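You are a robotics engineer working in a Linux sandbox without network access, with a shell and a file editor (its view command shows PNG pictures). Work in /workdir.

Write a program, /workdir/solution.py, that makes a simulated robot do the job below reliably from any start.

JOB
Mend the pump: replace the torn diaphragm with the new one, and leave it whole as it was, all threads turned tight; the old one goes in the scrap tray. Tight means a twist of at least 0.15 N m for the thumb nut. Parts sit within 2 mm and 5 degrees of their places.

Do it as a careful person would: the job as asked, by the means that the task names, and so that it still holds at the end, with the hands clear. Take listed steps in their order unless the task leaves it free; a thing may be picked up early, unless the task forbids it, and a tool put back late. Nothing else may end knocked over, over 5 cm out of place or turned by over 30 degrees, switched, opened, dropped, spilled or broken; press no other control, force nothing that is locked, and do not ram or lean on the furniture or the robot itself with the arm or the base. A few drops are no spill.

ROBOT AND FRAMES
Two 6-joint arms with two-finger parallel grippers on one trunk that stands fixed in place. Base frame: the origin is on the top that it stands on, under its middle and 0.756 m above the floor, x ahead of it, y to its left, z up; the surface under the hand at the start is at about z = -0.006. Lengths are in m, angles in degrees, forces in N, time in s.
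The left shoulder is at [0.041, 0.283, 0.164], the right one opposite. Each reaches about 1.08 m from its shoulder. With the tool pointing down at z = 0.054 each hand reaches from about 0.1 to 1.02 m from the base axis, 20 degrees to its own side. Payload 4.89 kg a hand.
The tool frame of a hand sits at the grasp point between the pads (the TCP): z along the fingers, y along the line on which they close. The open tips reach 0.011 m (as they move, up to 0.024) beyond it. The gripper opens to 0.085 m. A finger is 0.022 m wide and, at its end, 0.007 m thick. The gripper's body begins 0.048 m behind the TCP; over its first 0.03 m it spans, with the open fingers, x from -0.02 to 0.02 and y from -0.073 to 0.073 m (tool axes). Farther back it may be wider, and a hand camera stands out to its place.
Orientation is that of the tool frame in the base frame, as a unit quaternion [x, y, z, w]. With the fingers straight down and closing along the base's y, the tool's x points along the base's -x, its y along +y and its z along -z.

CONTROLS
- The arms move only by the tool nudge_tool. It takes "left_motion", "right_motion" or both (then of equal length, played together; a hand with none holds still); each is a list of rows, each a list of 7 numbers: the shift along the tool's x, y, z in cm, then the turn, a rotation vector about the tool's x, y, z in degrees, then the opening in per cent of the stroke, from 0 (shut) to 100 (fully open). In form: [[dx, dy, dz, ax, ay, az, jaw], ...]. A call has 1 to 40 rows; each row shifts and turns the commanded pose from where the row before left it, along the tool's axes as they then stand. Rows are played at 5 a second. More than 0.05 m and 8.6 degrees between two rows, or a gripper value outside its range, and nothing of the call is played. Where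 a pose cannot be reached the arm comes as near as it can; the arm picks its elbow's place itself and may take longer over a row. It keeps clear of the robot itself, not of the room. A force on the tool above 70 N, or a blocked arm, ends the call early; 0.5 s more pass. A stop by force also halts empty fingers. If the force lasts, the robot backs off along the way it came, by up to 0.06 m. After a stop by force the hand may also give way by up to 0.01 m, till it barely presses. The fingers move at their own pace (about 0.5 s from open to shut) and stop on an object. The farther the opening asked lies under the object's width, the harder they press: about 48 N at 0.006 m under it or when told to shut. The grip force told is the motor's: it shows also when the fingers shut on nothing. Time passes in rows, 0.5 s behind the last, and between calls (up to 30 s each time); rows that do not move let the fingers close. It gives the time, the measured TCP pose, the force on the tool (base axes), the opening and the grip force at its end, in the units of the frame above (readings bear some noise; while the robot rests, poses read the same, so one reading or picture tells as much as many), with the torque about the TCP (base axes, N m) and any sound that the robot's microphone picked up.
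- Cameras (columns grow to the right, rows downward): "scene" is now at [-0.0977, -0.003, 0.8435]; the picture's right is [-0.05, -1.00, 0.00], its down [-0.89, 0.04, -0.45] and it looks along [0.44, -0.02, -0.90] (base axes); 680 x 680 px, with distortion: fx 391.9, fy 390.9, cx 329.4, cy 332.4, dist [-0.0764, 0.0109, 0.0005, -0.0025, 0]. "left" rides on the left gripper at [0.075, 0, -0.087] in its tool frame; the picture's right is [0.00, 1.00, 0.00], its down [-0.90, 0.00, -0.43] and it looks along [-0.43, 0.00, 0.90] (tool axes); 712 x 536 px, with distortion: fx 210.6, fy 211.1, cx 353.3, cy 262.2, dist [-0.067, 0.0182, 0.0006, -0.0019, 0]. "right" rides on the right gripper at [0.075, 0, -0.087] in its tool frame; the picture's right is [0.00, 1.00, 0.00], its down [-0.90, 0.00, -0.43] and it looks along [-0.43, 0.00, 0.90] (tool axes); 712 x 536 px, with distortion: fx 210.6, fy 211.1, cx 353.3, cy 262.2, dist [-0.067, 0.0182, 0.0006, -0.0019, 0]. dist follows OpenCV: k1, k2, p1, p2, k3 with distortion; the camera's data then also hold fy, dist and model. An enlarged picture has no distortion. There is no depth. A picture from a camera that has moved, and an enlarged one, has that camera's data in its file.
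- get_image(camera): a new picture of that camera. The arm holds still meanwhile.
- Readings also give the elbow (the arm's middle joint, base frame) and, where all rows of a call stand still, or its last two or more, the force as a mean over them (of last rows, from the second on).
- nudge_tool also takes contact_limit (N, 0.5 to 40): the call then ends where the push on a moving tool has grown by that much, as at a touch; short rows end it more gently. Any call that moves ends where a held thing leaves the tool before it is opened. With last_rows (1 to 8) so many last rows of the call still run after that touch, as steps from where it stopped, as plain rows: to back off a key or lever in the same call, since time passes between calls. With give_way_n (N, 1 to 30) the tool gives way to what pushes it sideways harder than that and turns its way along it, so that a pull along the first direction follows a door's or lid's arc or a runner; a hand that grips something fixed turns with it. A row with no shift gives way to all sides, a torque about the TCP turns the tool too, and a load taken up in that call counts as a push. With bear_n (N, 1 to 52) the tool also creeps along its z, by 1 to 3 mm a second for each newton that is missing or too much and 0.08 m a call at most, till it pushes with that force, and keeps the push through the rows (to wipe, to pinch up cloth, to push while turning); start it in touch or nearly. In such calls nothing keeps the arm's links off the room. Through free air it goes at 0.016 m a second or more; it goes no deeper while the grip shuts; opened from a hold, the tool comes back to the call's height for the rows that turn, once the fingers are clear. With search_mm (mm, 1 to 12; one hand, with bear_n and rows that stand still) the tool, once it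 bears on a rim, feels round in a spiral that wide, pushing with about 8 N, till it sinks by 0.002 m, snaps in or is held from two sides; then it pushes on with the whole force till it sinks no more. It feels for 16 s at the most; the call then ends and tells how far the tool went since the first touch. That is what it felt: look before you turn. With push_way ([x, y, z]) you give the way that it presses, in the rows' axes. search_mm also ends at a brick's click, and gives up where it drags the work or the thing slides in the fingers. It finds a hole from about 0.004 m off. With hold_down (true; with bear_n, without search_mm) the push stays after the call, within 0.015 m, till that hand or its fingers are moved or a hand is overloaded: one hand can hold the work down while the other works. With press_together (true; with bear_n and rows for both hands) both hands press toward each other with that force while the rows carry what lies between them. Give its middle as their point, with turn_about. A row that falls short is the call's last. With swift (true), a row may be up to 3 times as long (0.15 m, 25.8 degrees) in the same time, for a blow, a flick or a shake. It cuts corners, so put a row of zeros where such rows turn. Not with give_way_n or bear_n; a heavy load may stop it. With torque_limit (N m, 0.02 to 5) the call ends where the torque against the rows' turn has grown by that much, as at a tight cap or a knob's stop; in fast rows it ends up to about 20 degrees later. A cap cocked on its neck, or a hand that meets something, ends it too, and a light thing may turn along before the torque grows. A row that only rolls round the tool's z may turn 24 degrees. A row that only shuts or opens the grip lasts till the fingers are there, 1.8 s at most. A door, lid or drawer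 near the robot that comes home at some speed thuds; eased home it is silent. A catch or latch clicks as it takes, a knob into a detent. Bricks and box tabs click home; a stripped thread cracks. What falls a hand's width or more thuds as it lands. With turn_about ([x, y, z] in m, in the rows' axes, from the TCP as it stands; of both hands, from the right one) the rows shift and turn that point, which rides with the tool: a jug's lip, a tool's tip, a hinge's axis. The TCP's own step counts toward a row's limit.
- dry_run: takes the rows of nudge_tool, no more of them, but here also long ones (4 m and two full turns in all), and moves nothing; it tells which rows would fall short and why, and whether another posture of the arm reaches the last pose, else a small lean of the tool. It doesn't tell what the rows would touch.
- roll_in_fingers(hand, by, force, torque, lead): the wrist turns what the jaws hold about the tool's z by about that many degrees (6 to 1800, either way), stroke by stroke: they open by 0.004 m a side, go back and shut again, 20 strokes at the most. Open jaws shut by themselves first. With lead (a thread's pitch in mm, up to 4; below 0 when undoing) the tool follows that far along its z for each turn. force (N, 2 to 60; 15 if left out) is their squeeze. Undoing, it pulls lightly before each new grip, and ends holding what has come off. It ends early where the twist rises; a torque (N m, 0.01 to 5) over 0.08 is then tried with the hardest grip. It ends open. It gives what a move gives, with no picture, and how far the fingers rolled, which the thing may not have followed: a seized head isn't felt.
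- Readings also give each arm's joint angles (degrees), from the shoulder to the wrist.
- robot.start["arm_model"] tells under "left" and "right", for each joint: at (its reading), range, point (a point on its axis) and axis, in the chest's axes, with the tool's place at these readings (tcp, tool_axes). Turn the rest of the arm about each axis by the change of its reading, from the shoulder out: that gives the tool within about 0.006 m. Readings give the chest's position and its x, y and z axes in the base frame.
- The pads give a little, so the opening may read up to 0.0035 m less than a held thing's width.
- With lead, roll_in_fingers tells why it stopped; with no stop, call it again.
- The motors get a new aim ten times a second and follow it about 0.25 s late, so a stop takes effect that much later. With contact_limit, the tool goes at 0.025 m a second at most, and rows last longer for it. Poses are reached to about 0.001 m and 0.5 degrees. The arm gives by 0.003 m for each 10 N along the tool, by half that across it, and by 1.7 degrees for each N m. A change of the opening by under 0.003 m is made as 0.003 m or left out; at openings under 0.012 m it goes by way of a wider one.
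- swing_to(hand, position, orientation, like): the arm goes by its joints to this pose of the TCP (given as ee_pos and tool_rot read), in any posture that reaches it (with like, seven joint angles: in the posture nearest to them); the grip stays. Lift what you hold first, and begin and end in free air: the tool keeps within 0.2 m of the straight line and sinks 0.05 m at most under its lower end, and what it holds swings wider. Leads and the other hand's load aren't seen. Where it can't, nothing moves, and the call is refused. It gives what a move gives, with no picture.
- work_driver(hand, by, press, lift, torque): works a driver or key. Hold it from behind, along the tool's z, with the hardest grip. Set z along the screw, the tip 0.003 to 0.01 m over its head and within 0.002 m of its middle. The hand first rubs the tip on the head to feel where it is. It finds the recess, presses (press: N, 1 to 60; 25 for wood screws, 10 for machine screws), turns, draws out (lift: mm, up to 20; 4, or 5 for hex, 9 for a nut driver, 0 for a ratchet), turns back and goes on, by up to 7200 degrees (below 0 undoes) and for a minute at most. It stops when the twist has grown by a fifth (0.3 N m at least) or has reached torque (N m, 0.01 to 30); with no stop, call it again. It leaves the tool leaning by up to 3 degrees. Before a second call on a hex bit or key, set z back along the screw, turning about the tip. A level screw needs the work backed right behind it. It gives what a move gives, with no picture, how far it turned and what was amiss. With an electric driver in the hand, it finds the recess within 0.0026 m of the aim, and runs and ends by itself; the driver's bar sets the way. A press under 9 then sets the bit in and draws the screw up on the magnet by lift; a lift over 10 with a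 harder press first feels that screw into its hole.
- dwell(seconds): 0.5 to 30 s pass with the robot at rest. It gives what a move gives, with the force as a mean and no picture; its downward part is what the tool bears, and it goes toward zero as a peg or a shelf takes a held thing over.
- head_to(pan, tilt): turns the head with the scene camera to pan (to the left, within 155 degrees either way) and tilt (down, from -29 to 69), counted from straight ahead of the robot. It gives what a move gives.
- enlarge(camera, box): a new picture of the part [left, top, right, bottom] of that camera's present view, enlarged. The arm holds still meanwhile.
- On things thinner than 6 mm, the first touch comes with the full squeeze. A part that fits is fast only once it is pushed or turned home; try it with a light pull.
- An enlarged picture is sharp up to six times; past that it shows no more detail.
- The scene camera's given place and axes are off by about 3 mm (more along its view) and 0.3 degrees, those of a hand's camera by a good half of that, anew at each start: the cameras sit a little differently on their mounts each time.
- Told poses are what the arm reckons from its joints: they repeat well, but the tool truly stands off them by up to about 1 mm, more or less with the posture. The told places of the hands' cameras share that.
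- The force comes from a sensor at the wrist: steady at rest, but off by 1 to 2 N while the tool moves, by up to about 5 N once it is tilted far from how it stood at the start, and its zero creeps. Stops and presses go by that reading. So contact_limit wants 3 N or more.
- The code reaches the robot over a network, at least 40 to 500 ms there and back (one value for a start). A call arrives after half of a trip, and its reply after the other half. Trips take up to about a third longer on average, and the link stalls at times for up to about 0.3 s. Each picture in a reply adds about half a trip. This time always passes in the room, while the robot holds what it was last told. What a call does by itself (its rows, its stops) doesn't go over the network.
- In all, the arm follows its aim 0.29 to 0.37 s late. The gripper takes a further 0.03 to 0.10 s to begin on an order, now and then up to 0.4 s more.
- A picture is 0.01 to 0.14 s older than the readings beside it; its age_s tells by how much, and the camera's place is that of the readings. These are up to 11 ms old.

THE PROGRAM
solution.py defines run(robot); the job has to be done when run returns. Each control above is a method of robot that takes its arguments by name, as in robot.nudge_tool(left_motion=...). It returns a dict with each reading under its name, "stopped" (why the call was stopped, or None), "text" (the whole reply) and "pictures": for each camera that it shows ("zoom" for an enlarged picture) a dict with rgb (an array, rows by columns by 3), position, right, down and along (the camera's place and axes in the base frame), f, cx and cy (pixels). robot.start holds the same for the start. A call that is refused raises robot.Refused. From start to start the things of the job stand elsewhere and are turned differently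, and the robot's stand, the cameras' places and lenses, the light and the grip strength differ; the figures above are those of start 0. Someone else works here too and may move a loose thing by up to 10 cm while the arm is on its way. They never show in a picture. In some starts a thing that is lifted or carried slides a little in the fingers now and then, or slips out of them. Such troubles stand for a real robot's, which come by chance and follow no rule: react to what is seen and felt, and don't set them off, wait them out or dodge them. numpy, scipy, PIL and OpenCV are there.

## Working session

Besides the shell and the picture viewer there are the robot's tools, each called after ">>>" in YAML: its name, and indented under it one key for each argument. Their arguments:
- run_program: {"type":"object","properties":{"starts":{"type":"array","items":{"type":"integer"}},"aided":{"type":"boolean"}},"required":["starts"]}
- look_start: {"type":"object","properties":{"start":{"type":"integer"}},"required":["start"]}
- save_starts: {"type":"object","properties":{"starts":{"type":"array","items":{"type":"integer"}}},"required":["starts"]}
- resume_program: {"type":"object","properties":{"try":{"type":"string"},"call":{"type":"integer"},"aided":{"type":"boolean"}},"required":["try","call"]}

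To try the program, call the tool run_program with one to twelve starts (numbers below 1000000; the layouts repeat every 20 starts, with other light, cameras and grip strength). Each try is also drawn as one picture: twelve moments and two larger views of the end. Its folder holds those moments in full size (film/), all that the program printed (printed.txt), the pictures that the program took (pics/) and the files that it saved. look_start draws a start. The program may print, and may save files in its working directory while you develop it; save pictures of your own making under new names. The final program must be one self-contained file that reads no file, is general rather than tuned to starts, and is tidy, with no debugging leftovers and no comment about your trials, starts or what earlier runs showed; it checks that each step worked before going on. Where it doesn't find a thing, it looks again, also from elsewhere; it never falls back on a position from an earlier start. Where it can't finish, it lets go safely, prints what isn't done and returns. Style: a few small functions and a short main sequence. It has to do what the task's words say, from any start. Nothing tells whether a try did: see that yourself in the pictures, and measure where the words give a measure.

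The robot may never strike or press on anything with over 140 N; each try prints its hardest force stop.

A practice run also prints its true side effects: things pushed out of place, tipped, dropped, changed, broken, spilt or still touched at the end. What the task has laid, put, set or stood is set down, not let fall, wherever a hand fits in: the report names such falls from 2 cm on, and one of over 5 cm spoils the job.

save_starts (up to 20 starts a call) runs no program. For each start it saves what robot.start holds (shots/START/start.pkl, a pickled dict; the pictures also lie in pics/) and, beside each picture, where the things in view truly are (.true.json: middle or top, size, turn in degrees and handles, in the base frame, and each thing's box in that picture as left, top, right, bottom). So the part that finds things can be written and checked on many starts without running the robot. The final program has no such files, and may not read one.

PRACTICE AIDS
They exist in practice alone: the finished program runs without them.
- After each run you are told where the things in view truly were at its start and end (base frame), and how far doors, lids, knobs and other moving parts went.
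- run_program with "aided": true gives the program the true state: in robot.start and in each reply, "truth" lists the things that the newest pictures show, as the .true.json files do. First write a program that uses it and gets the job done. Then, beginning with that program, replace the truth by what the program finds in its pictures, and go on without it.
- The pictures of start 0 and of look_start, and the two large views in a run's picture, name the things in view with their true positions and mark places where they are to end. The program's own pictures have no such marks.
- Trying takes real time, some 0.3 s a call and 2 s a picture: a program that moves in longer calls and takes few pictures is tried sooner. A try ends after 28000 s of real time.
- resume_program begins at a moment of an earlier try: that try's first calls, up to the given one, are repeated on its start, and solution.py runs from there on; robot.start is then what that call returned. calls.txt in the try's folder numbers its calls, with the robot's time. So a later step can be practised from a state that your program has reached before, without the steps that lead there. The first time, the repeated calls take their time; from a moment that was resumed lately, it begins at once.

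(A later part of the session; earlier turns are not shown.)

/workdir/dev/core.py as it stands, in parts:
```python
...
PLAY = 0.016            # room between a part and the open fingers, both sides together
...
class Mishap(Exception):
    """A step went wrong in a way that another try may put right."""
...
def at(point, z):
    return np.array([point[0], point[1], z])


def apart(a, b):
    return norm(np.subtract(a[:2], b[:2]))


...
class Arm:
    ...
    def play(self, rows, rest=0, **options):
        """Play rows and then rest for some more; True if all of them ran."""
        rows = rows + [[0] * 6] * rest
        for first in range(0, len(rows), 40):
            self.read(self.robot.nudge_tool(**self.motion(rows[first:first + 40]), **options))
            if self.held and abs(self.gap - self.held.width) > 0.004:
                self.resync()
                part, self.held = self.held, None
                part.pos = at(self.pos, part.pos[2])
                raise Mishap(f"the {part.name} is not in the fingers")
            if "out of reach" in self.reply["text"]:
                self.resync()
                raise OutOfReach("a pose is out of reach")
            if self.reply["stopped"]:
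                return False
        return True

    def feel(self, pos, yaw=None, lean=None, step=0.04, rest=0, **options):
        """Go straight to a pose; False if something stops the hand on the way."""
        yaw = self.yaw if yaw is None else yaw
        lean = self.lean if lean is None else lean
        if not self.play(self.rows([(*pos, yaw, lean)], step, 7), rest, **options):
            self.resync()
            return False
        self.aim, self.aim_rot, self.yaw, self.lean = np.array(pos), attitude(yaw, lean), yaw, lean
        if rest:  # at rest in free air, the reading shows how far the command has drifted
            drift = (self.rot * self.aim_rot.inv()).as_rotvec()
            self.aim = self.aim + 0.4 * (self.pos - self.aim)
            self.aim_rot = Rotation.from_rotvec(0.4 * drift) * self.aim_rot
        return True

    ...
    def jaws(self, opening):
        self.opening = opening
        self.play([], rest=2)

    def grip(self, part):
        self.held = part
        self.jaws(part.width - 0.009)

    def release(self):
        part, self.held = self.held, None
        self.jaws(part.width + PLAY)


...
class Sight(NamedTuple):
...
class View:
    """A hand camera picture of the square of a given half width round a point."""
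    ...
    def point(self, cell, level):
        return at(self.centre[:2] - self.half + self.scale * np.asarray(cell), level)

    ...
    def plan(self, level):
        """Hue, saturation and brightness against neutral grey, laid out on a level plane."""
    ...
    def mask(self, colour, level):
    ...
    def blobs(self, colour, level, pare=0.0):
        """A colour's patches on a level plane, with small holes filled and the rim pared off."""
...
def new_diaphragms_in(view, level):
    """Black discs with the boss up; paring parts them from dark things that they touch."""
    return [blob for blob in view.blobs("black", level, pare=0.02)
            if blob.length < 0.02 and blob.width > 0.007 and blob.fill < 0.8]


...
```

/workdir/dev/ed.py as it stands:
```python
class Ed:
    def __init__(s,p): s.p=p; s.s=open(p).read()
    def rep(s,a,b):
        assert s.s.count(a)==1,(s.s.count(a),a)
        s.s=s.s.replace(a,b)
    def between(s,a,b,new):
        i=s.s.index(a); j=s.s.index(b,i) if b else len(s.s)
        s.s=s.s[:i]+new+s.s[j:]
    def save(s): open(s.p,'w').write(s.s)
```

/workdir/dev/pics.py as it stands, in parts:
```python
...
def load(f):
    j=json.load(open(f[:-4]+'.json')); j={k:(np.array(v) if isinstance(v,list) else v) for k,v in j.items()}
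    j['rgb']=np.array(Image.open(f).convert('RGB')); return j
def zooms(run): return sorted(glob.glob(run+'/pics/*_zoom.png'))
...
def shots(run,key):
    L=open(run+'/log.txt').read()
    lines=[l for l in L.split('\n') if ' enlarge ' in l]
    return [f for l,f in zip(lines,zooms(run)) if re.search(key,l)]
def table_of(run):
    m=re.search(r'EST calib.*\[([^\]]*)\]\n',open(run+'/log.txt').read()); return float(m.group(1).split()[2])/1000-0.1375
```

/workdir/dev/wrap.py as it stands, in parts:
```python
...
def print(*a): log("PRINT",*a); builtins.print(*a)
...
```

```bash
cd /workdir && cp dev/core.py dev/core_v3.py && grep -h "pick>grip>jaws" runs/01[234]_*/log.txt | sed -E 's/.*gap ([0-9.]+).*/\1/' | sort -n | uniq -c | awk '{printf "%s:%s ", $2, $1}'; echo; python3 - <<'E'
import sys; sys.path.insert(0,'dev')
from ed import Ed
e=Ed('dev/core.py')
e.rep('''            if self.held and abs(self.gap - self.held.width) > 0.004:''','''            if self.held and self.gap < self.held.width - 0.005:''')
e.rep('''raise Mishap(f"the {part.name} is not in the fingers")''','''raise Mishap(f"the {part.name} has slipped out of the fingers")''')
e.rep('''    def feel(self, pos, yaw=None, lean=None, step=0.04, rest=0, **options):''','''    def feel(self, pos, yaw=None, lean=None, step=None, rest=0, **options):''')
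e.rep('''        lean = self.lean if lean is None else lean
''','''        lean = self.lean if lean is None else lean
        step = step or (0.012 if self.held else 0.04)
''')
e.rep('''        self.held = part
        self.jaws(part.width - 0.009)
''','''        self.jaws(part.width - 0.009)
        if not -0.004 < self.gap - part.width < 0.0015:
            self.jaws(part.width + PLAY)
            raise Mishap(f"the fingers did not close on the {part.name}")
        self.held = part
''')
e.save()
E
cat dev/core.py dev/wrap.py > solution.py; echo "MEASURE=True" >> solution.py; python3 -c "import solution"
```

```text
8.1:2 8.8:2 9.6:1 12.8:1 12.9:1 17.5:7 17.6:2 17.7:4 17.8:6 17.9:10 18.0:13 18.1:5 21.5:6 21.6:22 21.7:1 21.8:6 21.9:4 22.0:54 22.1:27 53.9:12 54.0:19 54.1:6 54.4:1 57.1:1 58.3:1 
```

>>> run_program:
  starts: [120,121,122,123,124,125,126,127,128,129]
  aided: true

```text
start 120: the program ran to its end; ended at 1201 s after 294 calls; force stops 0; side effects: none; picture: runs/015_start120/film.png
truly, at the start (base frame, m): new diaphragm middle [0.256, 0.145, 0.009], turned 3.0 degrees; valve plate middle [0.236, -0.002, 0.099], turned -96.0 degrees; head cover middle [0.245, -0.003, 0.12], turned -96.0 degrees; thumb nut middle [0.239, 0.035, 0.136], turned -96.0 degrees; thumb nut middle [0.232, -0.04, 0.136], turned -96.0 degrees; scrap top [0.352, -0.16, 0.004], turned -100.0 degrees; leaflet middle [0.565, 0.295, 0.133], turned -101.0 degrees; scrap tray middle [0.352, -0.16, 0.012], turned -100.0 degrees
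truly, at the end (base frame, m): new diaphragm middle [0.236, -0.003, 0.092], turned -61.0 degrees; valve plate middle [0.236, -0.002, 0.099], turned -95.0 degrees; head cover middle [0.245, -0.003, 0.12], turned -95.0 degrees; thumb nut middle [0.239, 0.035, 0.136], turned 49.0 degrees; thumb nut middle [0.232, -0.04, 0.136], turned 18.0 degrees; torn diaphragm middle [0.353, -0.16, 0.013], turned -90.0 degrees; scrap top [0.352, -0.16, 0.004], turned -100.0 degrees; scrap tray middle [0.352, -0.16, 0.012], turned -100.0 degrees; leaflet middle [0.565, 0.295, 0.133], turned -101.0 degrees
The pump is mended and both nuts are tight.

start 121: the program ran to its end; ended at 1236 s after 318 calls; force stops 0; side effects: none; picture: runs/015_start121/film.png
truly, at the start (base frame, m): new diaphragm middle [0.222, 0.043, -0.001], turned -175.0 degrees; valve plate middle [0.251, -0.108, 0.089], turned -94.0 degrees; head cover middle [0.26, -0.108, 0.11], turned -94.0 degrees; thumb nut middle [0.254, -0.07, 0.127], turned -94.0 degrees; thumb nut middle [0.248, -0.145, 0.127], turned -94.0 degrees; scrap top [0.322, -0.368, -0.006], turned -119.0 degrees; scrap tray middle [0.322, -0.368, 0.003], turned -119.0 degrees; leaflet middle [0.446, 0.216, 0.123], turned -88.0 degrees
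truly, at the end (base frame, m): new diaphragm middle [0.251, -0.108, 0.082], turned -133.0 degrees; valve plate middle [0.251, -0.107, 0.089], turned -94.0 degrees; head cover middle [0.26, -0.108, 0.11], turned -94.0 degrees; thumb nut middle [0.254, -0.07, 0.127], turned 3.0 degrees; thumb nut middle [0.248, -0.145, 0.127], turned -44.0 degrees; torn diaphragm middle [0.321, -0.368, 0.003], turned -90.0 degrees; scrap top [0.322, -0.368, -0.006], turned -119.0 degrees; leaflet middle [0.446, 0.216, 0.123], turned -88.0 degrees; scrap tray middle [0.322, -0.368, 0.003], turned -119.0 degrees
The pump is mended and both nuts are tight.

start 122: the program ran to its end; ended at 694 s after 204 calls; force stops 0; side effects: none; picture: runs/015_start122/film.png
truly, at the start (base frame, m): new diaphragm middle [0.359, 0.085, 0.006], turned 107.0 degrees; valve plate middle [0.256, -0.019, 0.097], turned -88.0 degrees; head cover middle [0.266, -0.019, 0.118], turned -88.0 degrees; thumb nut middle [0.255, 0.019, 0.134], turned -88.0 degrees; thumb nut middle [0.257, -0.057, 0.134], turned -88.0 degrees; scrap top [0.301, -0.202, 0.002], turned -63.0 degrees; leaflet middle [0.573, 0.278, 0.13], turned -79.0 degrees; scrap tray middle [0.301, -0.202, 0.01], turned -63.0 degrees
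truly, at the end (base frame, m): new diaphragm middle [0.328, 0.054, 0.006], turned -172.0 degrees; valve plate middle [0.371, -0.409, 0.009], turned -88.0 degrees; head cover middle [0.38, -0.408, 0.03], turned -88.0 degrees; thumb nut middle [0.462, -0.289, 0.004], turned -87.0 degrees; thumb nut middle [0.462, -0.184, 0.004], turned -87.0 degrees; torn diaphragm middle [0.301, -0.202, 0.01], turned -90.0 degrees; scrap top [0.301, -0.202, 0.002], turned -63.0 degrees; scrap tray middle [0.301, -0.202, 0.01], turned -63.0 degrees
Trying again: the new diaphragm has slipped out of the fingers.
Stopped: the new diaphragm was not found. Not done: fit the new diaphragm; put the head back; fit and tighten the second nut; fit and tighten the first nut.

start 123: the program ran to its end; ended at 1230 s after 294 calls; force stops 0; side effects: none; picture: runs/015_start123/film.png
truly, at the start (base frame, m): new diaphragm middle [0.097, 0.135, 0.007], turned -78.0 degrees; valve plate middle [0.219, 0.062, 0.097], turned -86.0 degrees; head cover middle [0.229, 0.062, 0.118], turned -86.0 degrees; thumb nut middle [0.216, 0.1, 0.135], turned -86.0 degrees; thumb nut middle [0.222, 0.024, 0.135], turned -86.0 degrees; scrap top [0.319, -0.156, 0.002], turned -100.0 degrees; leaflet middle [0.426, 0.42, 0.131], turned -85.0 degrees; scrap tray middle [0.319, -0.156, 0.011], turned -100.0 degrees
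truly, at the end (base frame, m): valve plate middle [0.219, 0.062, 0.097], turned -85.0 degrees; head cover middle [0.229, 0.063, 0.118], turned -85.0 degrees; thumb nut middle [0.216, 0.1, 0.135], turned 4.0 degrees; thumb nut middle [0.222, 0.024, 0.134], turned 1.0 degrees; torn diaphragm middle [0.32, -0.156, 0.011], turned -90.0 degrees; scrap top [0.319, -0.156, 0.002], turned -100.0 degrees; scrap tray middle [0.319, -0.156, 0.011], turned -100.0 degrees; leaflet middle [0.426, 0.42, 0.131], turned -85.0 degrees
The pump is mended and both nuts are tight.

start 124: the program ran to its end; ended at 1293 s after 303 calls; force stops 0; side effects: none; picture: runs/015_start124/film.png
truly, at the start (base frame, m): new diaphragm middle [0.368, 0.154, 0.0], turned 153.0 degrees; valve plate middle [0.223, 0.03, 0.091], turned -96.0 degrees; head cover middle [0.233, 0.029, 0.112], turned -96.0 degrees; thumb nut middle [0.227, 0.068, 0.128], turned -96.0 degrees; thumb nut middle [0.219, -0.008, 0.128], turned -96.0 degrees; scrap top [0.323, -0.151, -0.004], turned -58.0 degrees; leaflet middle [0.579, 0.188, 0.124], turned -101.0 degrees; scrap tray middle [0.323, -0.151, 0.004], turned -58.0 degrees
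truly, at the end (base frame, m): new diaphragm middle [0.223, 0.03, 0.083], turned 119.0 degrees; valve plate middle [0.223, 0.03, 0.091], turned -95.0 degrees; head cover middle [0.233, 0.03, 0.112], turned -95.0 degrees; thumb nut middle [0.227, 0.068, 0.128], turned 1.0 degrees; thumb nut middle [0.219, -0.008, 0.128], turned 17.0 degrees; torn diaphragm middle [0.323, -0.152, 0.004], turned -90.0 degrees; scrap top [0.323, -0.151, -0.004], turned -58.0 degrees; scrap tray middle [0.323, -0.151, 0.004], turned -58.0 degrees; leaflet middle [0.579, 0.188, 0.124], turned -101.0 degrees
The pump is mended and both nuts are tight.

start 125: the program ran to its end; ended at 1165 s after 298 calls; force stops 0; side effects: none; picture: runs/015_start125/film.png
truly, at the start (base frame, m): new diaphragm middle [0.228, 0.121, 0.004], turned 128.0 degrees; valve plate middle [0.158, -0.002, 0.094], turned -93.0 degrees; head cover middle [0.168, -0.003, 0.115], turned -93.0 degrees; thumb nut middle [0.16, 0.036, 0.131], turned -93.0 degrees; thumb nut middle [0.156, -0.04, 0.131], turned -93.0 degrees; scrap top [0.068, -0.189, -0.001], turned -70.0 degrees; leaflet middle [0.476, 0.171, 0.128], turned -79.0 degrees
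truly, at the end (base frame, m): new diaphragm middle [0.158, -0.003, 0.087], turned 21.0 degrees; valve plate middle [0.159, -0.003, 0.094], turned -92.0 degrees; head cover middle [0.168, -0.003, 0.115], turned -92.0 degrees; thumb nut middle [0.16, 0.036, 0.131], turned 1.0 degrees; thumb nut middle [0.156, -0.04, 0.131], turned 4.0 degrees; torn diaphragm middle [0.069, -0.173, 0.008], turned -92.0 degrees; scrap top [0.068, -0.189, -0.001], turned -70.0 degrees; scrap tray middle [0.068, -0.189, 0.007], turned -70.0 degrees; leaflet middle [0.476, 0.171, 0.128], turned -79.0 degrees
The pump is mended and both nuts are tight.

start 126: the program ran to its end; ended at 1185 s after 296 calls; force stops 0; side effects: none; picture: runs/015_start126/film.png
truly, at the start (base frame, m): new diaphragm middle [0.278, 0.201, 0.007], turned -82.0 degrees; valve plate middle [0.224, 0.016, 0.097], turned -97.0 degrees; head cover middle [0.234, 0.015, 0.118], turned -97.0 degrees; thumb nut middle [0.229, 0.054, 0.135], turned -97.0 degrees; thumb nut middle [0.22, -0.022, 0.135], turned -97.0 degrees; scrap top [0.35, -0.218, 0.002], turned -129.0 degrees; leaflet middle [0.501, 0.322, 0.131], turned -82.0 degrees; scrap tray middle [0.35, -0.218, 0.011], turned -129.0 degrees
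truly, at the end (base frame, m): new diaphragm middle [0.224, 0.015, 0.09], turned -88.0 degrees; valve plate middle [0.224, 0.016, 0.097], turned -97.0 degrees; head cover middle [0.234, 0.015, 0.118], turned -97.0 degrees; thumb nut middle [0.229, 0.054, 0.135], turned 2.0 degrees; thumb nut middle [0.22, -0.022, 0.135], turned 5.0 degrees; torn diaphragm middle [0.35, -0.219, 0.011], turned -90.0 degrees; scrap top [0.35, -0.218, 0.002], turned -129.0 degrees; scrap tray middle [0.35, -0.218, 0.011], turned -129.0 degrees; leaflet middle [0.501, 0.322, 0.131], turned -82.0 degrees
The pump is mended and both nuts are tight.

start 127: the program ran to its end; ended at 1295 s after 306 calls; force stops 0; side effects: none; picture: runs/015_start127/film.png
truly, at the start (base frame, m): new diaphragm middle [0.482, 0.122, 0.001], turned -139.0 degrees; valve plate middle [0.242, 0.093, 0.092], turned -93.0 degrees; head cover middle [0.252, 0.093, 0.113], turned -93.0 degrees; thumb nut middle [0.245, 0.131, 0.129], turned -93.0 degrees; thumb nut middle [0.24, 0.055, 0.129], turned -93.0 degrees; scrap top [0.393, -0.128, -0.003], turned -110.0 degrees; leaflet middle [0.573, 0.398, 0.125], turned -89.0 degrees; scrap tray middle [0.393, -0.128, 0.005], turned -110.0 degrees
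truly, at the end (base frame, m): new diaphragm middle [0.242, 0.094, 0.084], turned -142.0 degrees; valve plate middle [0.242, 0.094, 0.092], turned -94.0 degrees; head cover middle [0.252, 0.093, 0.113], turned -93.0 degrees; thumb nut middle [0.245, 0.131, 0.129], turned -18.0 degrees; thumb nut middle [0.24, 0.055, 0.129], turned -1.0 degrees; torn diaphragm middle [0.395, -0.127, 0.005], turned -90.0 degrees; scrap top [0.393, -0.128, -0.003], turned -110.0 degrees; scrap tray middle [0.393, -0.128, 0.005], turned -110.0 degrees; leaflet middle [0.573, 0.398, 0.125], turned -89.0 degrees
The pump is mended and both nuts are tight.

start 128: the program ran to its end; ended at 1241 s after 300 calls; force stops 0; side effects: none; picture: runs/015_start128/film.png
truly, at the start (base frame, m): new diaphragm middle [0.272, 0.167, 0.007], turned 108.0 degrees; valve plate middle [0.182, 0.069, 0.097], turned -88.0 degrees; head cover middle [0.191, 0.07, 0.118], turned -88.0 degrees; thumb nut middle [0.181, 0.107, 0.135], turned -88.0 degrees; thumb nut middle [0.183, 0.031, 0.135], turned -88.0 degrees; scrap top [0.375, -0.153, 0.002], turned -77.0 degrees; leaflet middle [0.47, 0.365, 0.131], turned -75.0 degrees; scrap tray middle [0.375, -0.153, 0.011], turned -77.0 degrees
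truly, at the end (base frame, m): valve plate middle [0.182, 0.07, 0.097], turned -88.0 degrees; head cover middle [0.191, 0.07, 0.118], turned -88.0 degrees; thumb nut middle [0.181, 0.107, 0.135], turned 21.0 degrees; thumb nut middle [0.183, 0.031, 0.135], turned 21.0 degrees; torn diaphragm middle [0.375, -0.152, 0.011], turned -90.0 degrees; scrap top [0.375, -0.153, 0.002], turned -77.0 degrees; scrap tray middle [0.375, -0.153, 0.011], turned -77.0 degrees; leaflet middle [0.47, 0.365, 0.131], turned -75.0 degrees
The pump is mended and both nuts are tight.

start 129: the program ran to its end; ended at 1232 s after 286 calls; force stops 0; side effects: none; picture: runs/015_start129/film.png
truly, at the start (base frame, m): new diaphragm middle [0.156, 0.108, 0.003], turned -13.0 degrees; valve plate middle [0.263, 0.076, 0.093], turned -93.0 degrees; head cover middle [0.272, 0.075, 0.114], turned -93.0 degrees; thumb nut middle [0.265, 0.114, 0.13], turned -93.0 degrees; thumb nut middle [0.261, 0.038, 0.13], turned -93.0 degrees; scrap top [0.25, -0.124, -0.002], turned -175.0 degrees; leaflet middle [0.56, 0.217, 0.126], turned -101.0 degrees; scrap tray middle [0.25, -0.124, 0.006], turned -175.0 degrees
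truly, at the end (base frame, m): valve plate middle [0.263, 0.076, 0.093], turned -93.0 degrees; head cover middle [0.272, 0.075, 0.114], turned -93.0 degrees; thumb nut middle [0.265, 0.114, 0.13], turned 59.0 degrees; thumb nut middle [0.261, 0.038, 0.13], turned 2.0 degrees; torn diaphragm middle [0.25, -0.123, 0.007], turned -90.0 degrees; scrap top [0.25, -0.124, -0.002], turned -175.0 degrees; scrap tray middle [0.25, -0.124, 0.006], turned -175.0 degrees; leaflet middle [0.56, 0.217, 0.126], turned -101.0 degrees
The pump is mended and both nuts are tight.
```

```bash
cd /workdir && grep -h "undo torque" runs/015_*/log.txt; grep -n "slipped" runs/015_start122/log.txt; n=$(grep -n "slipped" runs/015_start122/log.txt | cut -d: -f1); sed -n "$((n-12)),$((n+10))p" runs/015_start122/log.txt | cut -c1-220; grep END runs/015_start122/log.txt; ls runs/015_start122/pics | grep zoom | grep png | tail -14
```

```text
EST undo torque [0.09, -0.24, -0.21, -0.19, -0.22, -0.23, -0.15, -0.2, -0.14, -0.09, -0.05, -0.03, -0.03]
EST undo torque [0.0, -0.1, -0.12, -0.12, -0.13, -0.12, -0.1, -0.14, -0.22, -0.16, -0.17, -0.13, -0.07]
EST undo torque [-0.05, -0.14, -0.17, -0.14, -0.12, -0.09, -0.09, -0.2, -0.24, -0.24, -0.23, -0.22, -0.3]
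EST undo torque [0.01, -0.18, -0.2, -0.18, -0.24, -0.22, -0.2, -0.2, -0.15, -0.27, -0.23, -0.2, -0.17]
EST undo torque [-0.04, -0.17, -0.14, -0.15, -0.11, -0.09, -0.04, -0.17, -0.19, -0.2, -0.15, -0.16, -0.28]
EST undo torque [0.04, -0.14, -0.12, -0.09, -0.1, -0.06, -0.06, -0.13, -0.12, -0.21, -0.17, -0.18, -0.2]
EST undo torque [0.05, -0.18, -0.2, -0.18, -0.2, -0.23, -0.15, -0.13, -0.12, -0.08, -0.05, -0.01, 0.0]
EST undo torque [-0.02, -0.14, -0.13, -0.13, -0.17, -0.17, -0.16, -0.24, -0.24, -0.26, -0.19, -0.13, -0.09]
EST undo torque [-0.06, -0.17, -0.17, -0.22, -0.25, -0.24, -0.17, -0.14, -0.15, -0.18, -0.21, -0.19, -0.11]
EST undo torque [-0.05, -0.21, -0.23, -0.25, -0.27, -0.23, -0.18, -0.25, -0.17, -0.09, -0.07, -0.02, -0.03]
EST undo torque [0.01, -0.18, -0.15, -0.22, -0.19, -0.06, -0.15, -0.15, -0.18, -0.22, -0.15, -0.1, -0.07]
EST undo torque [-0.02, -0.17, -0.19, -0.17, -0.15, -0.16, -0.2, -0.16, -0.16, -0.19, -0.17, -0.1, -0.08]
EST undo torque [0.03, -0.21, -0.16, -0.23, -0.21, -0.18, -0.16, -0.17, -0.09, -0.06, -0.04, 0.0, -0.03]
EST undo torque [0.01, -0.13, -0.09, -0.16, -0.09, -0.13, -0.14, -0.11, -0.22, -0.24, -0.19, -0.12, -0.08]
EST undo torque [0.01, -0.14, -0.14, -0.23, -0.25, -0.15, -0.26, -0.15, -0.18, -0.05, -0.07, -0.04, -0.02]
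EST undo torque [0.06, -0.15, -0.13, -0.09, -0.13, -0.13, -0.14, -0.24, -0.17, -0.15, -0.08, -0.06, -0.02]
EST undo torque [-0.02, -0.19, -0.15, -0.2, -0.14, -0.2, -0.18, -0.19, -0.21, -0.18, -0.18, -0.15, -0.1]
EST undo torque [0.01, -0.2, -0.17, -0.11, -0.14, -0.12, -0.16, -0.25, -0.17, -0.16, -0.14, -0.11, -0.05]
175:PRINT Trying again: the new diaphragm has slipped out of the fingers.
151 enlarge iaphragm>pick>approach>find>locate>look>view 2.72 times; it has an f, cx and cy of its own
EST find new diaphragm [359.4  85.   -6.1] err [ 0.4 -0.  -4.1] (0, 107.0) [90.  10.8 10.2  0. ]
152 dry_run t_diaphragm>pick>approach>best_grasp>reaches every row is in reach
153 623.5 fit_diaphragm>pick>approach>travel [359.6  84.7 317. ] [-75.1  -0.1   0.2] F [-0.3  0.1  0.1] Tz -0.02 gap 33.7   
154 634.2 fit_diaphragm>pick>approach>travel [359.9  84.6  75.4] [-75.   -0.1   0.2] F [-0.1 -0.2  0. ] Tz 0.01 gap 33.7   
155 enlarge fit_diaphragm>pick>pinpoint>view 4.40 times; it has an f, cx and cy of its own
156 635.4 fit_diaphragm>pick [358.7  85.9  69.1] [-75.   -0.1   0.2] F [0.3 0.1 0.3] Tz -0.01 gap 33.7   
157 638.3 fit_diaphragm>pick [359.2  86.1  29.3] [-75.   -0.1   0.2] F [ 0.4 -0.5  0.4] Tz 0.0 gap 33.7   
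158 639.6 fit_diaphragm>pick>grip>jaws [359.2  86.1  29.4] [-75.   -0.1   0.2] F [-0.4 -0.4  0.9] Tz 0.0 gap 18.0   
EST pick new diaphragm [358.9  85.8  -2.4] err [-0.1  0.8 -0.4] (0, 107.0) [135.   14.   13.6  28. ]
159 642.9 fit_diaphragm>carry>travel [359.2  85.  185.7] [-75.   -0.   -0.3] F [ 0.4  0.  -0.5] Tz -0.01 gap 18.0 in [-0.9 -0.3 32.7] 1  
160 645.3 fit_diaphragm>carry>travel [321.2  46.4 185.5] [-13.1   0.    0.3] F [0.6 0.4 0.4] Tz -0.02 gap 9.2 in [ -5.    7.8 187.5] 0 stopped in row 10 (right hand): the held thing left the tool; the commanded pose is n
PRINT Trying again: the new diaphragm has slipped out of the fingers.
161 646.8 clear_hand [321.1  46.1 317.6] [-13.2   0.    0.2] F [-0.2 -0.1  0.5] Tz 0.0 gap 9.2   
162 650.9 phragm>pick>approach>find>locate>look>travel [321.4 122.  317.3] [89.8  0.2 -0.2] F [ 0.4 -0.6  1.1] Tz 0.0 gap 34.3   
163 enlarge iaphragm>pick>approach>find>locate>look>view 2.24 times; it has an f, cx and cy of its own
164 652.6 phragm>pick>approach>find>locate>look>travel [321.3  46.3 317.3] [89.7  0.2 -0.2] F [0.4 0.3 0.4] Tz -0.03 gap 34.3   
165 enlarge iaphragm>pick>approach>find>locate>look>view 2.72 times; it has an f, cx and cy of its own
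166 654.3 phragm>pick>approach>find>locate>look>travel [250.2  74.5 318. ] [90.3 -0.2  0.1] F [ 0.3  0.1 -0.1] Tz -0.02 gap 34.3   
167 enlarge iaphragm>pick>approach>find>locate>look>view 2.21 times; it has an f, cx and cy of its own
168 656.0 phragm>pick>approach>find>locate>look>travel [249.7   0.  317.7] [90.3 -0.2  0.2] F [0.2 0.4 0. ] Tz 0.0 gap 34.3   
169 enlarge iaphragm>pick>approach>find>locate>look>view 2.70 times; it has an f, cx and cy of its own
170 658.8 phragm>pick>approach>find>locate>look>travel [200.6 275.2 317. ] [89.8  0.2 -0. ] F [-0.4 -0.7  0. ] Tz -0.01 gap 34.3   
END new diaphragm [0.328, 0.054, 0.006] -172.0 0
END valve plate [0.371, -0.409, 0.009] -88.0 0
END head cover [0.38, -0.408, 0.03] -88.0 0
END thumb nut [0.462, -0.289, 0.004] -87.0 0
END thumb nut [0.462, -0.184, 0.004] -87.0 0
END torn diaphragm [0.301, -0.202, 0.01] -90.0 0
END scrap tray [0.301, -0.202, 0.01] -63.0 0
202_zoom.png
204_zoom.png
206_zoom.png
208_zoom.png
210_zoom.png
213_zoom.png
215_zoom.png
217_zoom.png
219_zoom.png
221_zoom.png
223_zoom.png
225_zoom.png
227_zoom.png
229_zoom.png
```

```bash
cd /workdir && cat dev/pics.py; ls runs/015_start122/pics | grep png | tail -30 | tr '\n' ' '; grep -n enlarge runs/015_start122/calls.txt | tail -24 | cut -c1-120
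```

```text
import sys,json,glob,re,os
sys.path.insert(0,'/workdir/dev')
import numpy as np, cv2
from PIL import Image
import core
def load(f):
    j=json.load(open(f[:-4]+'.json')); j={k:(np.array(v) if isinstance(v,list) else v) for k,v in j.items()}
    j['rgb']=np.array(Image.open(f).convert('RGB')); return j
def zooms(run): return sorted(glob.glob(run+'/pics/*_zoom.png'))
def proj(p,X):
    d=np.asarray(X)-p['position']; z=d@p['along']
    return np.stack([p['f']*(d@p['right'])/z+p['cx'],p['f']*(d@p['down'])/z+p['cy']],-1)
def shots(run,key):
    L=open(run+'/log.txt').read()
    lines=[l for l in L.split('\n') if ' enlarge ' in l]
    return [f for l,f in zip(lines,zooms(run)) if re.search(key,l)]
def table_of(run):
    m=re.search(r'EST calib.*\[([^\]]*)\]\n',open(run+'/log.txt').read()); return float(m.group(1).split()[2])/1000-0.1375
149_zoom.png 151_zoom.png 153_zoom.png 156_zoom.png 170_zoom.png 172_zoom.png 175_zoom.png 177_zoom.png 181_zoom.png 190_zoom.png 192_zoom.png 194_zoom.png 196_zoom.png 198_zoom.png 200_zoom.png 202_zoom.png 204_zoom.png 206_zoom.png 208_zoom.png 210_zoom.png 213_zoom.png 215_zoom.png 217_zoom.png 219_zoom.png 221_zoom.png 223_zoom.png 225_zoom.png 227_zoom.png 229_zoom.png 232_right.png 146:146 611.7 s enlarge
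149:149 615.9 s enlarge
151:151 617.7 s enlarge
155:155 634.3 s enlarge
163:163 651.0 s enlarge
165:165 652.7 s enlarge
167:167 654.4 s enlarge
169:169 656.1 s enlarge
171:171 658.9 s enlarge
173:173 660.5 s enlarge
175:175 663.7 s enlarge
177:177 665.4 s enlarge
179:179 667.9 s enlarge
181:181 669.6 s enlarge
183:183 671.7 s enlarge
185:185 674.0 s enlarge
187:187 675.7 s enlarge
189:189 679.0 s enlarge
191:191 680.8 s enlarge
193:193 682.9 s enlarge
195:195 684.6 s enlarge
197:197 686.8 s enlarge
199:199 689.9 s enlarge
201:201 691.6 s enlarge
```

```bash
cd /workdir && cat > /tmp/a.py <<'E'
import sys; sys.path.insert(0,'dev')
from pics import *
run='runs/015_start122'
z=zooms(run)[-20:]
t=table_of(run)
ims=[]
for f in z[:2]:
    v=core.View(load(f),np.zeros(6),np.array([0.321,0.046,t]),0.17)
    print(f,[(np.round(b.point,3),round(b.length,4),round(b.width,4),round(b.fill,2)) for b in v.blobs('black',t+0.003,0.02)])
    m=v.mask('black',t+0.003)
    h,s,val=v.plan(t+0.003)
    ims.append(np.vstack([np.uint8(np.clip(val*150,0,255)),m*255]))
cv2.imwrite('/tmp/m.png',np.hstack(ims))
E
python3 /tmp/a.py
```

```text
runs/015_start122/pics/190_zoom.png [(array([0.322, 0.04 , 0.001]), 0.0372, 0.0144, 0.64)]
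runs/015_start122/pics/192_zoom.png [(array([0.324, 0.047, 0.001]), 0.0239, 0.0122, 0.47)]
```

View /tmp/m.png

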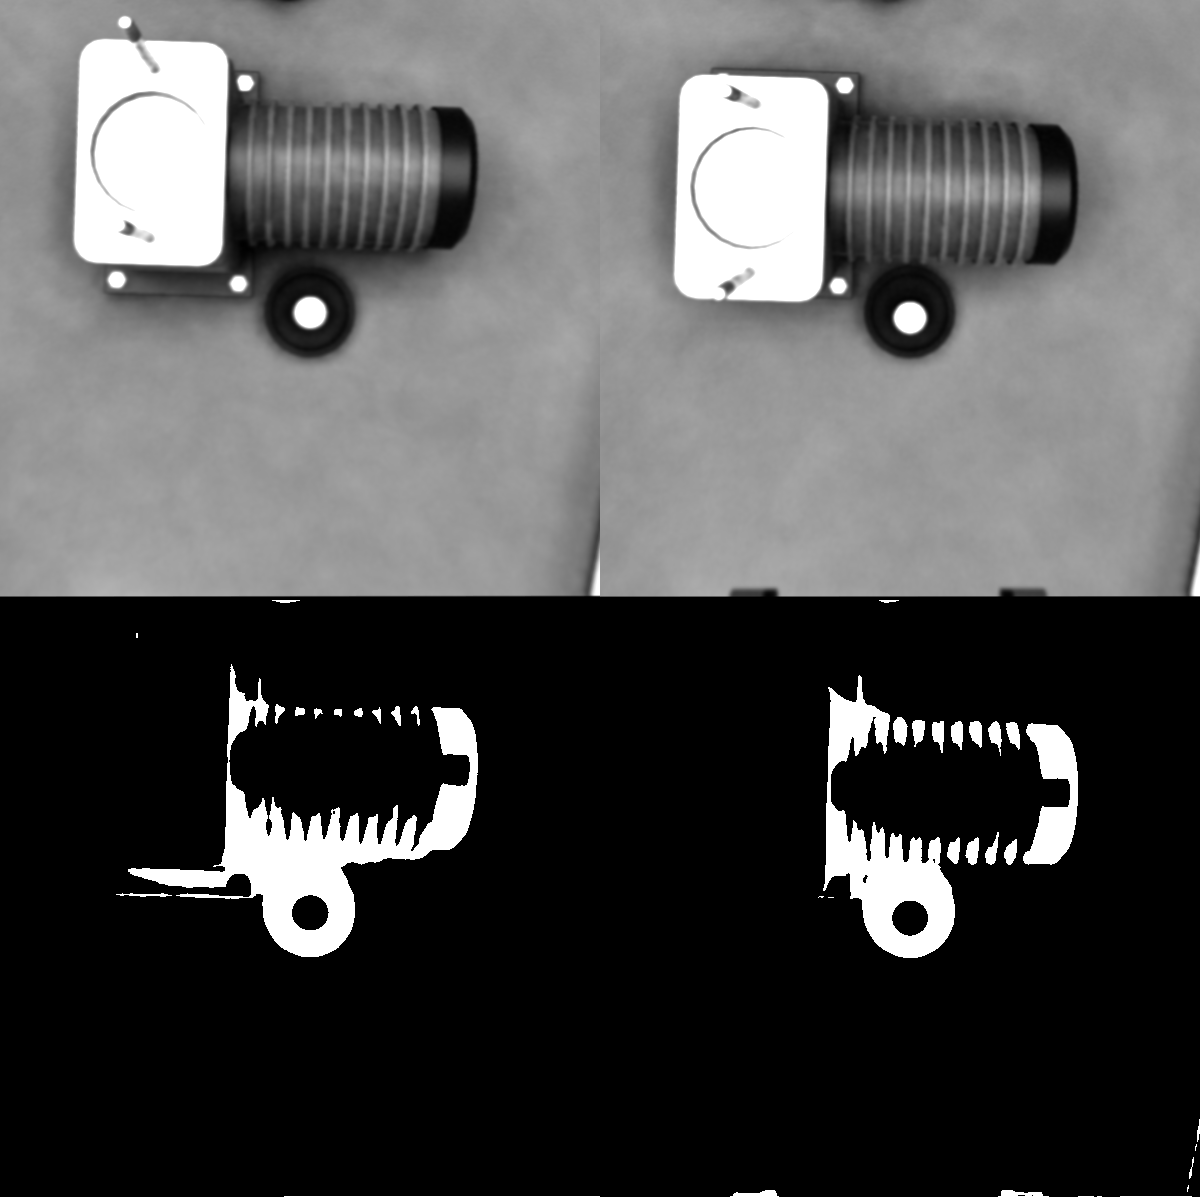

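```bash
cd /workdir && cat dev/scan.py; ls runs/015_start122/pics | head -8; cat runs/015_start122/pics/190_zoom.json; python3 -c "import cv2; print(cv2.__version__)"; ls runs | tr '\n' ' '; nproc
```

```text
# run all detectors over all wide look pictures of some runs; list detections that match nothing known
from pics import *
np.set_printoptions(precision=1,suppress=True,linewidth=220)
from functools import partial
D={'nut':(core.nuts_in,0.0075),'old':(partial(core.discs_in,'brown'),0.003),'new':(partial(core.discs_in,'black'),0.003),'tray':(core.trays_in,0.024),'head':(core.heads_in,0.032)}
for run in sys.argv[1:]:
    L=open(run+'/log.txt').read()
    m=re.search(r'EST calib.*\[([^\]]*)\]\n',L); table=float(m.group(1).split()[2])/1000-0.1375
    lines=[l for l in L.split('\n') if ' enlarge ' in l]; z=zooms(run)
    seen={k:[] for k in D}
    for l,f in zip(lines,z):
        if 'find>' not in l and 'locate>' not in l: continue
        p=load(f); v=core.View(p,np.zeros(6),core.at(p['position'],table),0.17)
        for k,(d,lv) in D.items():
            for b in d(v,table+lv):
                for c in seen[k]:
                    if core.apart(c[0],b.point)<0.01: c[1].append((b.length,b.width)); break
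                else: seen[k].append((b.point,[(b.length,b.width)],f[-12:-9]))
    print(run)
    for k in D: print('  ',k,'; '.join("(%d,%d)#%s n%d %s-%s"%(*(c[0][:2]*1000),c[2],len(c[1]),np.min(c[1],0)*1000,np.max(c[1],0)*1000) for c in seen[k]))
000_left.json
000_left.png
000_right.json
000_right.png
000_scene.json
000_scene.png
011_zoom.json
011_zoom.png
{"position": [0.3213, 0.0463, 0.4056], "right": [-1.0, 0.0022, -0.0029], "down": [0.0007, 0.9045, 0.4265], "along": [0.0035, 0.4265, -0.9045], "f": 472.6, "cx": 351.8, "cy": 561.6, "age_s": 0.043}4.12.0
002_start0 003_start0 004_start0 005_start0 006_start0 007_start0 008_start17 009_start1 009_start14 009_start2 009_start20 009_start21 009_start4 009_start5 009_start6 010_start0 010_start20 010_start25 010_start40 010_start5 010_start60 011_start0 012_start101 012_start103 012_start105 012_start107 012_start109 012_start110 012_start111 012_start112 012_start115 012_start116 012_start117 012_start118 013_start101 013_start102 013_start104 013_start106 013_start108 013_start113 013_start114 013_start117 013_start118 013_start119 014_start101 014_start102 014_start104 014_start105 014_start106 014_start108 014_start110 014_start113 014_start114 014_start118 015_start120 015_start121 015_start122 015_start123 015_start124 015_start125 015_start126 015_start127 015_start128 015_start129 2
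```

```bash
cd /workdir && cat > /tmp/a.py <<'E'
import sys; sys.path.insert(0,'dev')
from pics import *
import time
np.set_printoptions(precision=1,suppress=True,linewidth=220)
def discs(self, colour, level):
    mask = self.mask(colour, level)
    circles = cv2.HoughCircles(cv2.GaussianBlur(255 * mask, (0, 0), 2), cv2.HOUGH_GRADIENT_ALT, 1.5, 0.03/self.scale, param1=100, param2=0.7,
                               minRadius=int(0.023 / self.scale), maxRadius=int(0.031 / self.scale))
    out=[]
    for x,y,r in ([] if circles is None else circles[0]):
        fill=cv2.mean(mask,cv2.circle(np.zeros_like(mask),(int(x),int(y)),int(r),1,-1))[0]
        out.append(core.Sight(self.point((x,y),level),0,2*r*self.scale,2*r*self.scale,fill))
    return out
def centre_of(p,level):
    h,w=p['rgb'].shape[:2]
    ray=p['along']+p['right']*(w/2-p['cx'])/p['f']+p['down']*(h/2-p['cy'])/p['f']
    return p['position']+ray*(level-p['position'][2])/ray[2]
stat={}
for run in sorted(glob.glob('runs/01[2-5]_*')):
    t=table_of(run)
    for kind,key,half,lv in(('wide','(survey|phragm).*locate',0.17,0.003),('close','phragm.*pinpoint',0.046,0.003),('seat','fit_diaphragm>look',0.045,0.086)):
        for f in shots(run,key):
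            p=load(f); c=centre_of(p,t+lv) if kind!='wide' else core.at(p['position'],t)
            v=core.View(p,np.zeros(6),c,half)
            a=core.new_diaphragms_in(v,t+lv); t0=time.time(); b=discs(v,'black',t+lv); dt=time.time()-t0
            if len(a)==len(b)==1:
                stat.setdefault(kind,[]).append([core.apart(a[0].point,b[0].point)*1000,b[0].length*1000,b[0].fill*100,dt*1000])
            elif a or b: print(f,kind,[x.point*1000 for x in a],[(x.point*1000,round(x.length*1000,1),round(x.fill,2)) for x in b], (c*1000))
for k,s in stat.items(): print(k,len(s),np.percentile(s,[0,50,90,100],axis=0).T)
E
python3 /tmp/a.py
```

```text
runs/013_start101/pics/058_zoom.png wide [] [(array([221.1,  40.7,  -5.4]), np.float32(50.9), 0.85)] [199.9 199.7  -8.4]
runs/013_start101/pics/061_zoom.png wide [] [(array([222.6,  39. ,  -5.4]), np.float32(52.0), 0.84)] [198.8 124.   -8.4]
runs/013_start101/pics/066_zoom.png wide [] [(array([ 133.9, -354.1,   -5.4]), np.float32(53.0), 0.05)] [ 269.9 -275.9   -8.4]
runs/013_start102/pics/041_zoom.png wide [] [(array([358.5,  84.4,  -5.2]), np.float32(53.1), 0.85)] [249.7 -75.4  -8.2]
runs/013_start102/pics/051_zoom.png wide [] [(array([358.6,  83.6,  -5.2]), np.float32(52.3), 0.84)] [249.8 -75.3  -8.2]
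runs/013_start102/pics/053_zoom.png wide [] [(array([359.5,  83.8,  -5.2]), np.float32(53.6), 0.84)] [199.7 199.4  -8.2]
runs/013_start102/pics/055_zoom.png wide [] [(array([358.2,  84.8,  -5.2]), np.float32(52.5), 0.84)] [200.1 124.7  -8.2]
runs/013_start102/pics/219_zoom.png wide [] [(array([337.2,  46.5,  -5.2]), np.float32(56.8), 0.99)] [302.3  27.8  -8.2]
runs/013_start102/pics/221_zoom.png wide [] [(array([337.2,  50.5,  -5.2]), np.float32(55.1), 0.99)] [303.2 -46.4  -8.2]
runs/013_start102/pics/223_zoom.png wide [] [(array([339.7,  48.9,  -5.2]), np.float32(55.0), 1.0)] [250.5  -1.2  -8.2]
runs/013_start102/pics/225_zoom.png wide [] [(array([340.4,  51.8,  -5.2]), np.float32(54.4), 0.98)] [250.3 -75.7  -8.2]
runs/013_start102/pics/227_zoom.png wide [] [(array([336.6,  46.5,  -5.2]), np.float32(56.6), 0.99)] [200.6 199.5  -8.2]
runs/013_start102/pics/246_zoom.png wide [] [(array([334.3,  45.3,  -5.2]), np.float32(58.6), 1.0)] [449.9  73.4  -8.2]
runs/013_start102/pics/248_zoom.png wide [] [(array([330. ,  51.3,  -5.2]), np.float32(53.7), 0.95)] [471.1 -81.3  -8.2]
runs/013_start104/pics/040_zoom.png wide [] [(array([367. , 155.6,  -1.4]), np.float32(52.4), 0.8)] [249.7  -0.8  -4.4]
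runs/013_start104/pics/045_zoom.png wide [] [(array([365.1, 154.4,  -1.4]), np.float32(51.3), 0.91)] [199.4 198.6  -4.4]
runs/013_start104/pics/048_zoom.png wide [] [(array([366.5, 155. ,  -1.4]), np.float32(52.6), 0.92)] [199.9 124.4  -4.4]
runs/013_start104/pics/075_zoom.png wide [] [(array([366.9, 155.5,  -1.4]), np.float32(52.2), 0.81)] [249.6  -0.9  -4.4]
runs/013_start108/pics/039_zoom.png wide [] [(array([272. , 164.9,  -0.9]), np.float32(51.6), 0.9)] [249.9  -0.8  -3.9]
runs/013_start108/pics/053_zoom.png wide [] [(array([270.7, 163.9,  -0.9]), np.float32(50.0), 0.9)] [250.3  -1.   -3.9]
runs/013_start113/pics/242_zoom.png wide [] [(array([280.1,  67. ,   0.5]), np.float32(52.2), 0.71)] [249.5 -75.8  -2.5]
runs/013_start113/pics/260_zoom.png wide [] [(array([277.2,  61.7,   0.5]), np.float32(52.0), 0.72)] [273.  -61.5  -2.5]
runs/013_start113/pics/265_zoom.png wide [] [(array([277. ,  60.8,   0.5]), np.float32(52.3), 0.59)] [250.7 -76.   -2.5]
runs/013_start114/pics/053_zoom.png wide [] [(array([ 159.1, -105.4,    2.9]), np.float32(51.5), 0.87)] [ 319.8 -119.9   -0.1]
runs/013_start114/pics/055_zoom.png wide [] [(array([ 159.3, -106.8,    2.9]), np.float32(51.9), 0.85)] [ 320.8 -194.4   -0.1]
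runs/014_start101/pics/059_zoom.png wide [] [(array([221.4,  40.2,  -5.6]), np.float32(51.5), 0.84)] [201.  199.2  -8.6]
runs/014_start101/pics/061_zoom.png wide [] [(array([221.6,  39.2,  -5.6]), np.float32(52.0), 0.84)] [200.4 124.2  -8.6]
runs/014_start102/pics/042_zoom.png wide [] [(array([357.9,  83.8,  -5.3]), np.float32(52.7), 0.84)] [250.  -76.   -8.3]
runs/014_start102/pics/051_zoom.png wide [] [(array([358.3,  83.7,  -5.3]), np.float32(52.5), 0.85)] [251.2 -76.1  -8.3]
runs/014_start102/pics/053_zoom.png wide [] [(array([360.3,  83.9,  -5.3]), np.float32(54.6), 0.83)] [200.5 198.6  -8.3]
runs/014_start102/pics/056_zoom.png wide [] [(array([357.2,  84. ,  -5.3]), np.float32(51.3), 0.84)] [199.9 123.9  -8.3]
runs/014_start104/pics/039_zoom.png wide [] [(array([365.9, 154.3,  -1.7]), np.float32(51.5), 0.82)] [250.3  -0.4  -4.7]
runs/014_start104/pics/044_zoom.png wide [] [(array([365.2, 155.1,  -1.7]), np.float32(51.2), 0.91)] [200.3 199.3  -4.7]
runs/014_start104/pics/047_zoom.png wide [] [(array([364.8, 155.3,  -1.7]), np.float32(50.7), 0.92)] [199.9 123.9  -4.7]
runs/014_start104/pics/074_zoom.png wide [] [(array([367.6, 154.6,  -1.7]), np.float32(51.8), 0.8)] [250.3  -0.9  -4.7]
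runs/014_start108/pics/039_zoom.png wide [] [(array([273.8, 163.8,  -0.7]), np.float32(50.2), 0.87)] [250.   -1.1  -3.7]
runs/014_start108/pics/047_zoom.png wide [array([271.2, 165.1,  -0.7])] [(array([271.2, 165.7,  -0.7]), np.float32(51.8), 0.85), (array([272.9,  86.7,  -0.7]), np.float32(53.3), 0.34)] [199.  124.1  -3.7]
runs/014_start110/pics/058_zoom.png wide [] [(array([321.3,  53.4,  -1.8]), np.float32(54.8), 0.61)] [360.4 -86.8  -4.8]
runs/014_start114/pics/053_zoom.png wide [] [(array([ 159.8, -105.5,    2.6]), np.float32(51.1), 0.89)] [ 322.1 -120.    -0.4]
runs/014_start114/pics/056_zoom.png wide [] [(array([ 159.2, -106. ,    2.6]), np.float32(51.9), 0.87)] [ 320.7 -193.6   -0.4]
runs/015_start121/pics/043_zoom.png wide [array([220.3,  42.5,  -6.3])] [(array([219.3,  41.4,  -6.3]), np.float32(51.6), 0.83), (array([387.6,  74.5,  -6.3]), np.float32(50.4), 0.18)] [249.9  -1.1  -9.3]
runs/015_start121/pics/057_zoom.png wide [] [(array([220.6,  43.6,  -6.3]), np.float32(51.6), 0.84)] [201.1 199.2  -9.3]
runs/015_start121/pics/084_zoom.png wide [] [(array([ 374.1, -129.9,   -6.3]), np.float32(51.0), 0.7)] [ 471.  -155.4   -9.3]
runs/015_start122/pics/041_zoom.png wide [] [(array([356.2,  83.5,   0.6]), np.float32(52.1), 0.83)] [249.9 -75.4  -2.4]
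runs/015_start122/pics/051_zoom.png wide [] [(array([355.2,  83.1,   0.6]), np.float32(52.0), 0.83)] [249.8 -75.8  -2.4]
runs/015_start122/pics/053_zoom.png wide [] [(array([357.4,  84.2,   0.6]), np.float32(53.4), 0.82)] [201.  198.9  -2.4]
runs/015_start122/pics/055_zoom.png wide [] [(array([356.2,  84.1,   0.6]), np.float32(52.4), 0.83)] [199.8 124.   -2.4]
runs/015_start122/pics/190_zoom.png wide [] [(array([325.5,  51.4,   0.6]), np.float32(53.1), 0.84)] [321.3  46.3  -2.4]
runs/015_start122/pics/194_zoom.png wide [] [(array([326.6,  52.7,   0.6]), np.float32(52.5), 0.82)] [251.   -1.7  -2.4]
runs/015_start122/pics/198_zoom.png wide [] [(array([324.7,  52.6,   0.6]), np.float32(54.0), 0.85)] [200.6 199.7  -2.4]
runs/015_start122/pics/200_zoom.png wide [] [(array([325.1,  51.4,   0.6]), np.float32(54.5), 0.86)] [200.1 124.5  -2.4]
runs/015_start122/pics/217_zoom.png wide [] [(array([326.4,  52. ,   0.6]), np.float32(53.6), 0.85)] [449.7 148.   -2.4]
runs/015_start122/pics/219_zoom.png wide [] [(array([325.8,  52.9,   0.6]), np.float32(53.2), 0.84), (array([381. ,  -6.6,   0.6]), np.float32(55.3), 0.75)] [449.9  73.3  -2.4]
runs/015_start122/pics/225_zoom.png wide [] [(array([326.8,  51.7,   0.6]), np.float32(52.9), 0.84)] [469.6  -6.1  -2.4]
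runs/015_start123/pics/039_zoom.png wide [] [(array([ 96., 133.,   1.]), np.float32(51.7), 0.79)] [249.9  -1.3  -2. ]
runs/015_start123/pics/049_zoom.png wide [] [(array([ 95.7, 134.9,   1. ]), np.float32(51.8), 0.81)] [250.4  -0.3  -2. ]
runs/015_start123/pics/179_zoom.png wide [array([ 95.9, 133.6,   1. ])] [(array([ 95.5, 133.7,   1. ]), np.float32(51.8), 0.84), (array([-42.2, -21.9,   1. ]), np.float32(49.8), 0.97)] [98.1 58.9 -2. ]
runs/015_start124/pics/038_zoom.png wide [] [(array([366.3, 153.4,  -5.5]), np.float32(50.6), 0.8)] [250.7  -0.5  -8.5]
runs/015_start124/pics/043_zoom.png wide [] [(array([365. , 154.4,  -5.5]), np.float32(50.7), 0.9)] [200.1 198.6  -8.5]
runs/015_start124/pics/046_zoom.png wide [] [(array([365. , 154. ,  -5.5]), np.float32(51.1), 0.89)] [200.1 124.3  -8.5]
runs/015_start124/pics/073_zoom.png wide [] [(array([364.6, 152.7,  -5.5]), np.float32(50.4), 0.76)] [251.5  -1.2  -8.5]
runs/015_start127/pics/190_zoom.png wide [array([482.8, 122.4,  -4.4])] [(array([483.1, 122.3,  -4.4]), np.float32(51.5), 0.86), (array([360.7,  66.2,  -4.4]), np.float32(51.7), 0.62)] [483.1 119.8  -7.4]
runs/015_start127/pics/192_zoom.png wide [array([482.8, 122.3,  -4.4])] [(array([482.2, 122.5,  -4.4]), np.float32(51.7), 0.85), (array([370.9,  77.5,  -4.4]), np.float32(55.5), 0.81)] [483.1  45.2  -7.4]
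runs/015_start128/pics/039_zoom.png wide [] [(array([271.8, 165.1,   1.5]), np.float32(50.5), 0.94)] [249.7  -1.5  -1.5]
runs/015_start128/pics/054_zoom.png wide [] [(array([272.2, 164.2,   1.5]), np.float32(49.2), 0.94)] [251.   -0.7  -1.5]
wide 200 [[ 0.   0.5  1.   2.4]
 [49.6 51.6 52.3 54.1]
 [81.  84.3 85.3 93. ]
 [ 4.1  5.1  5.8  7. ]]
seat 13 [[ 0.2  1.2  2.2  2.5]
 [52.4 54.2 55.6 56.5]
 [79.2 84.6 86.8 87.1]
 [ 6.7  7.3  7.8  8.2]]
close 11 [[ 0.1  0.6  1.3  1.3]
 [52.2 53.4 53.8 54.2]
 [83.  84.4 85.1 85.1]
 [ 6.9  7.2  8.2  8.4]]
```

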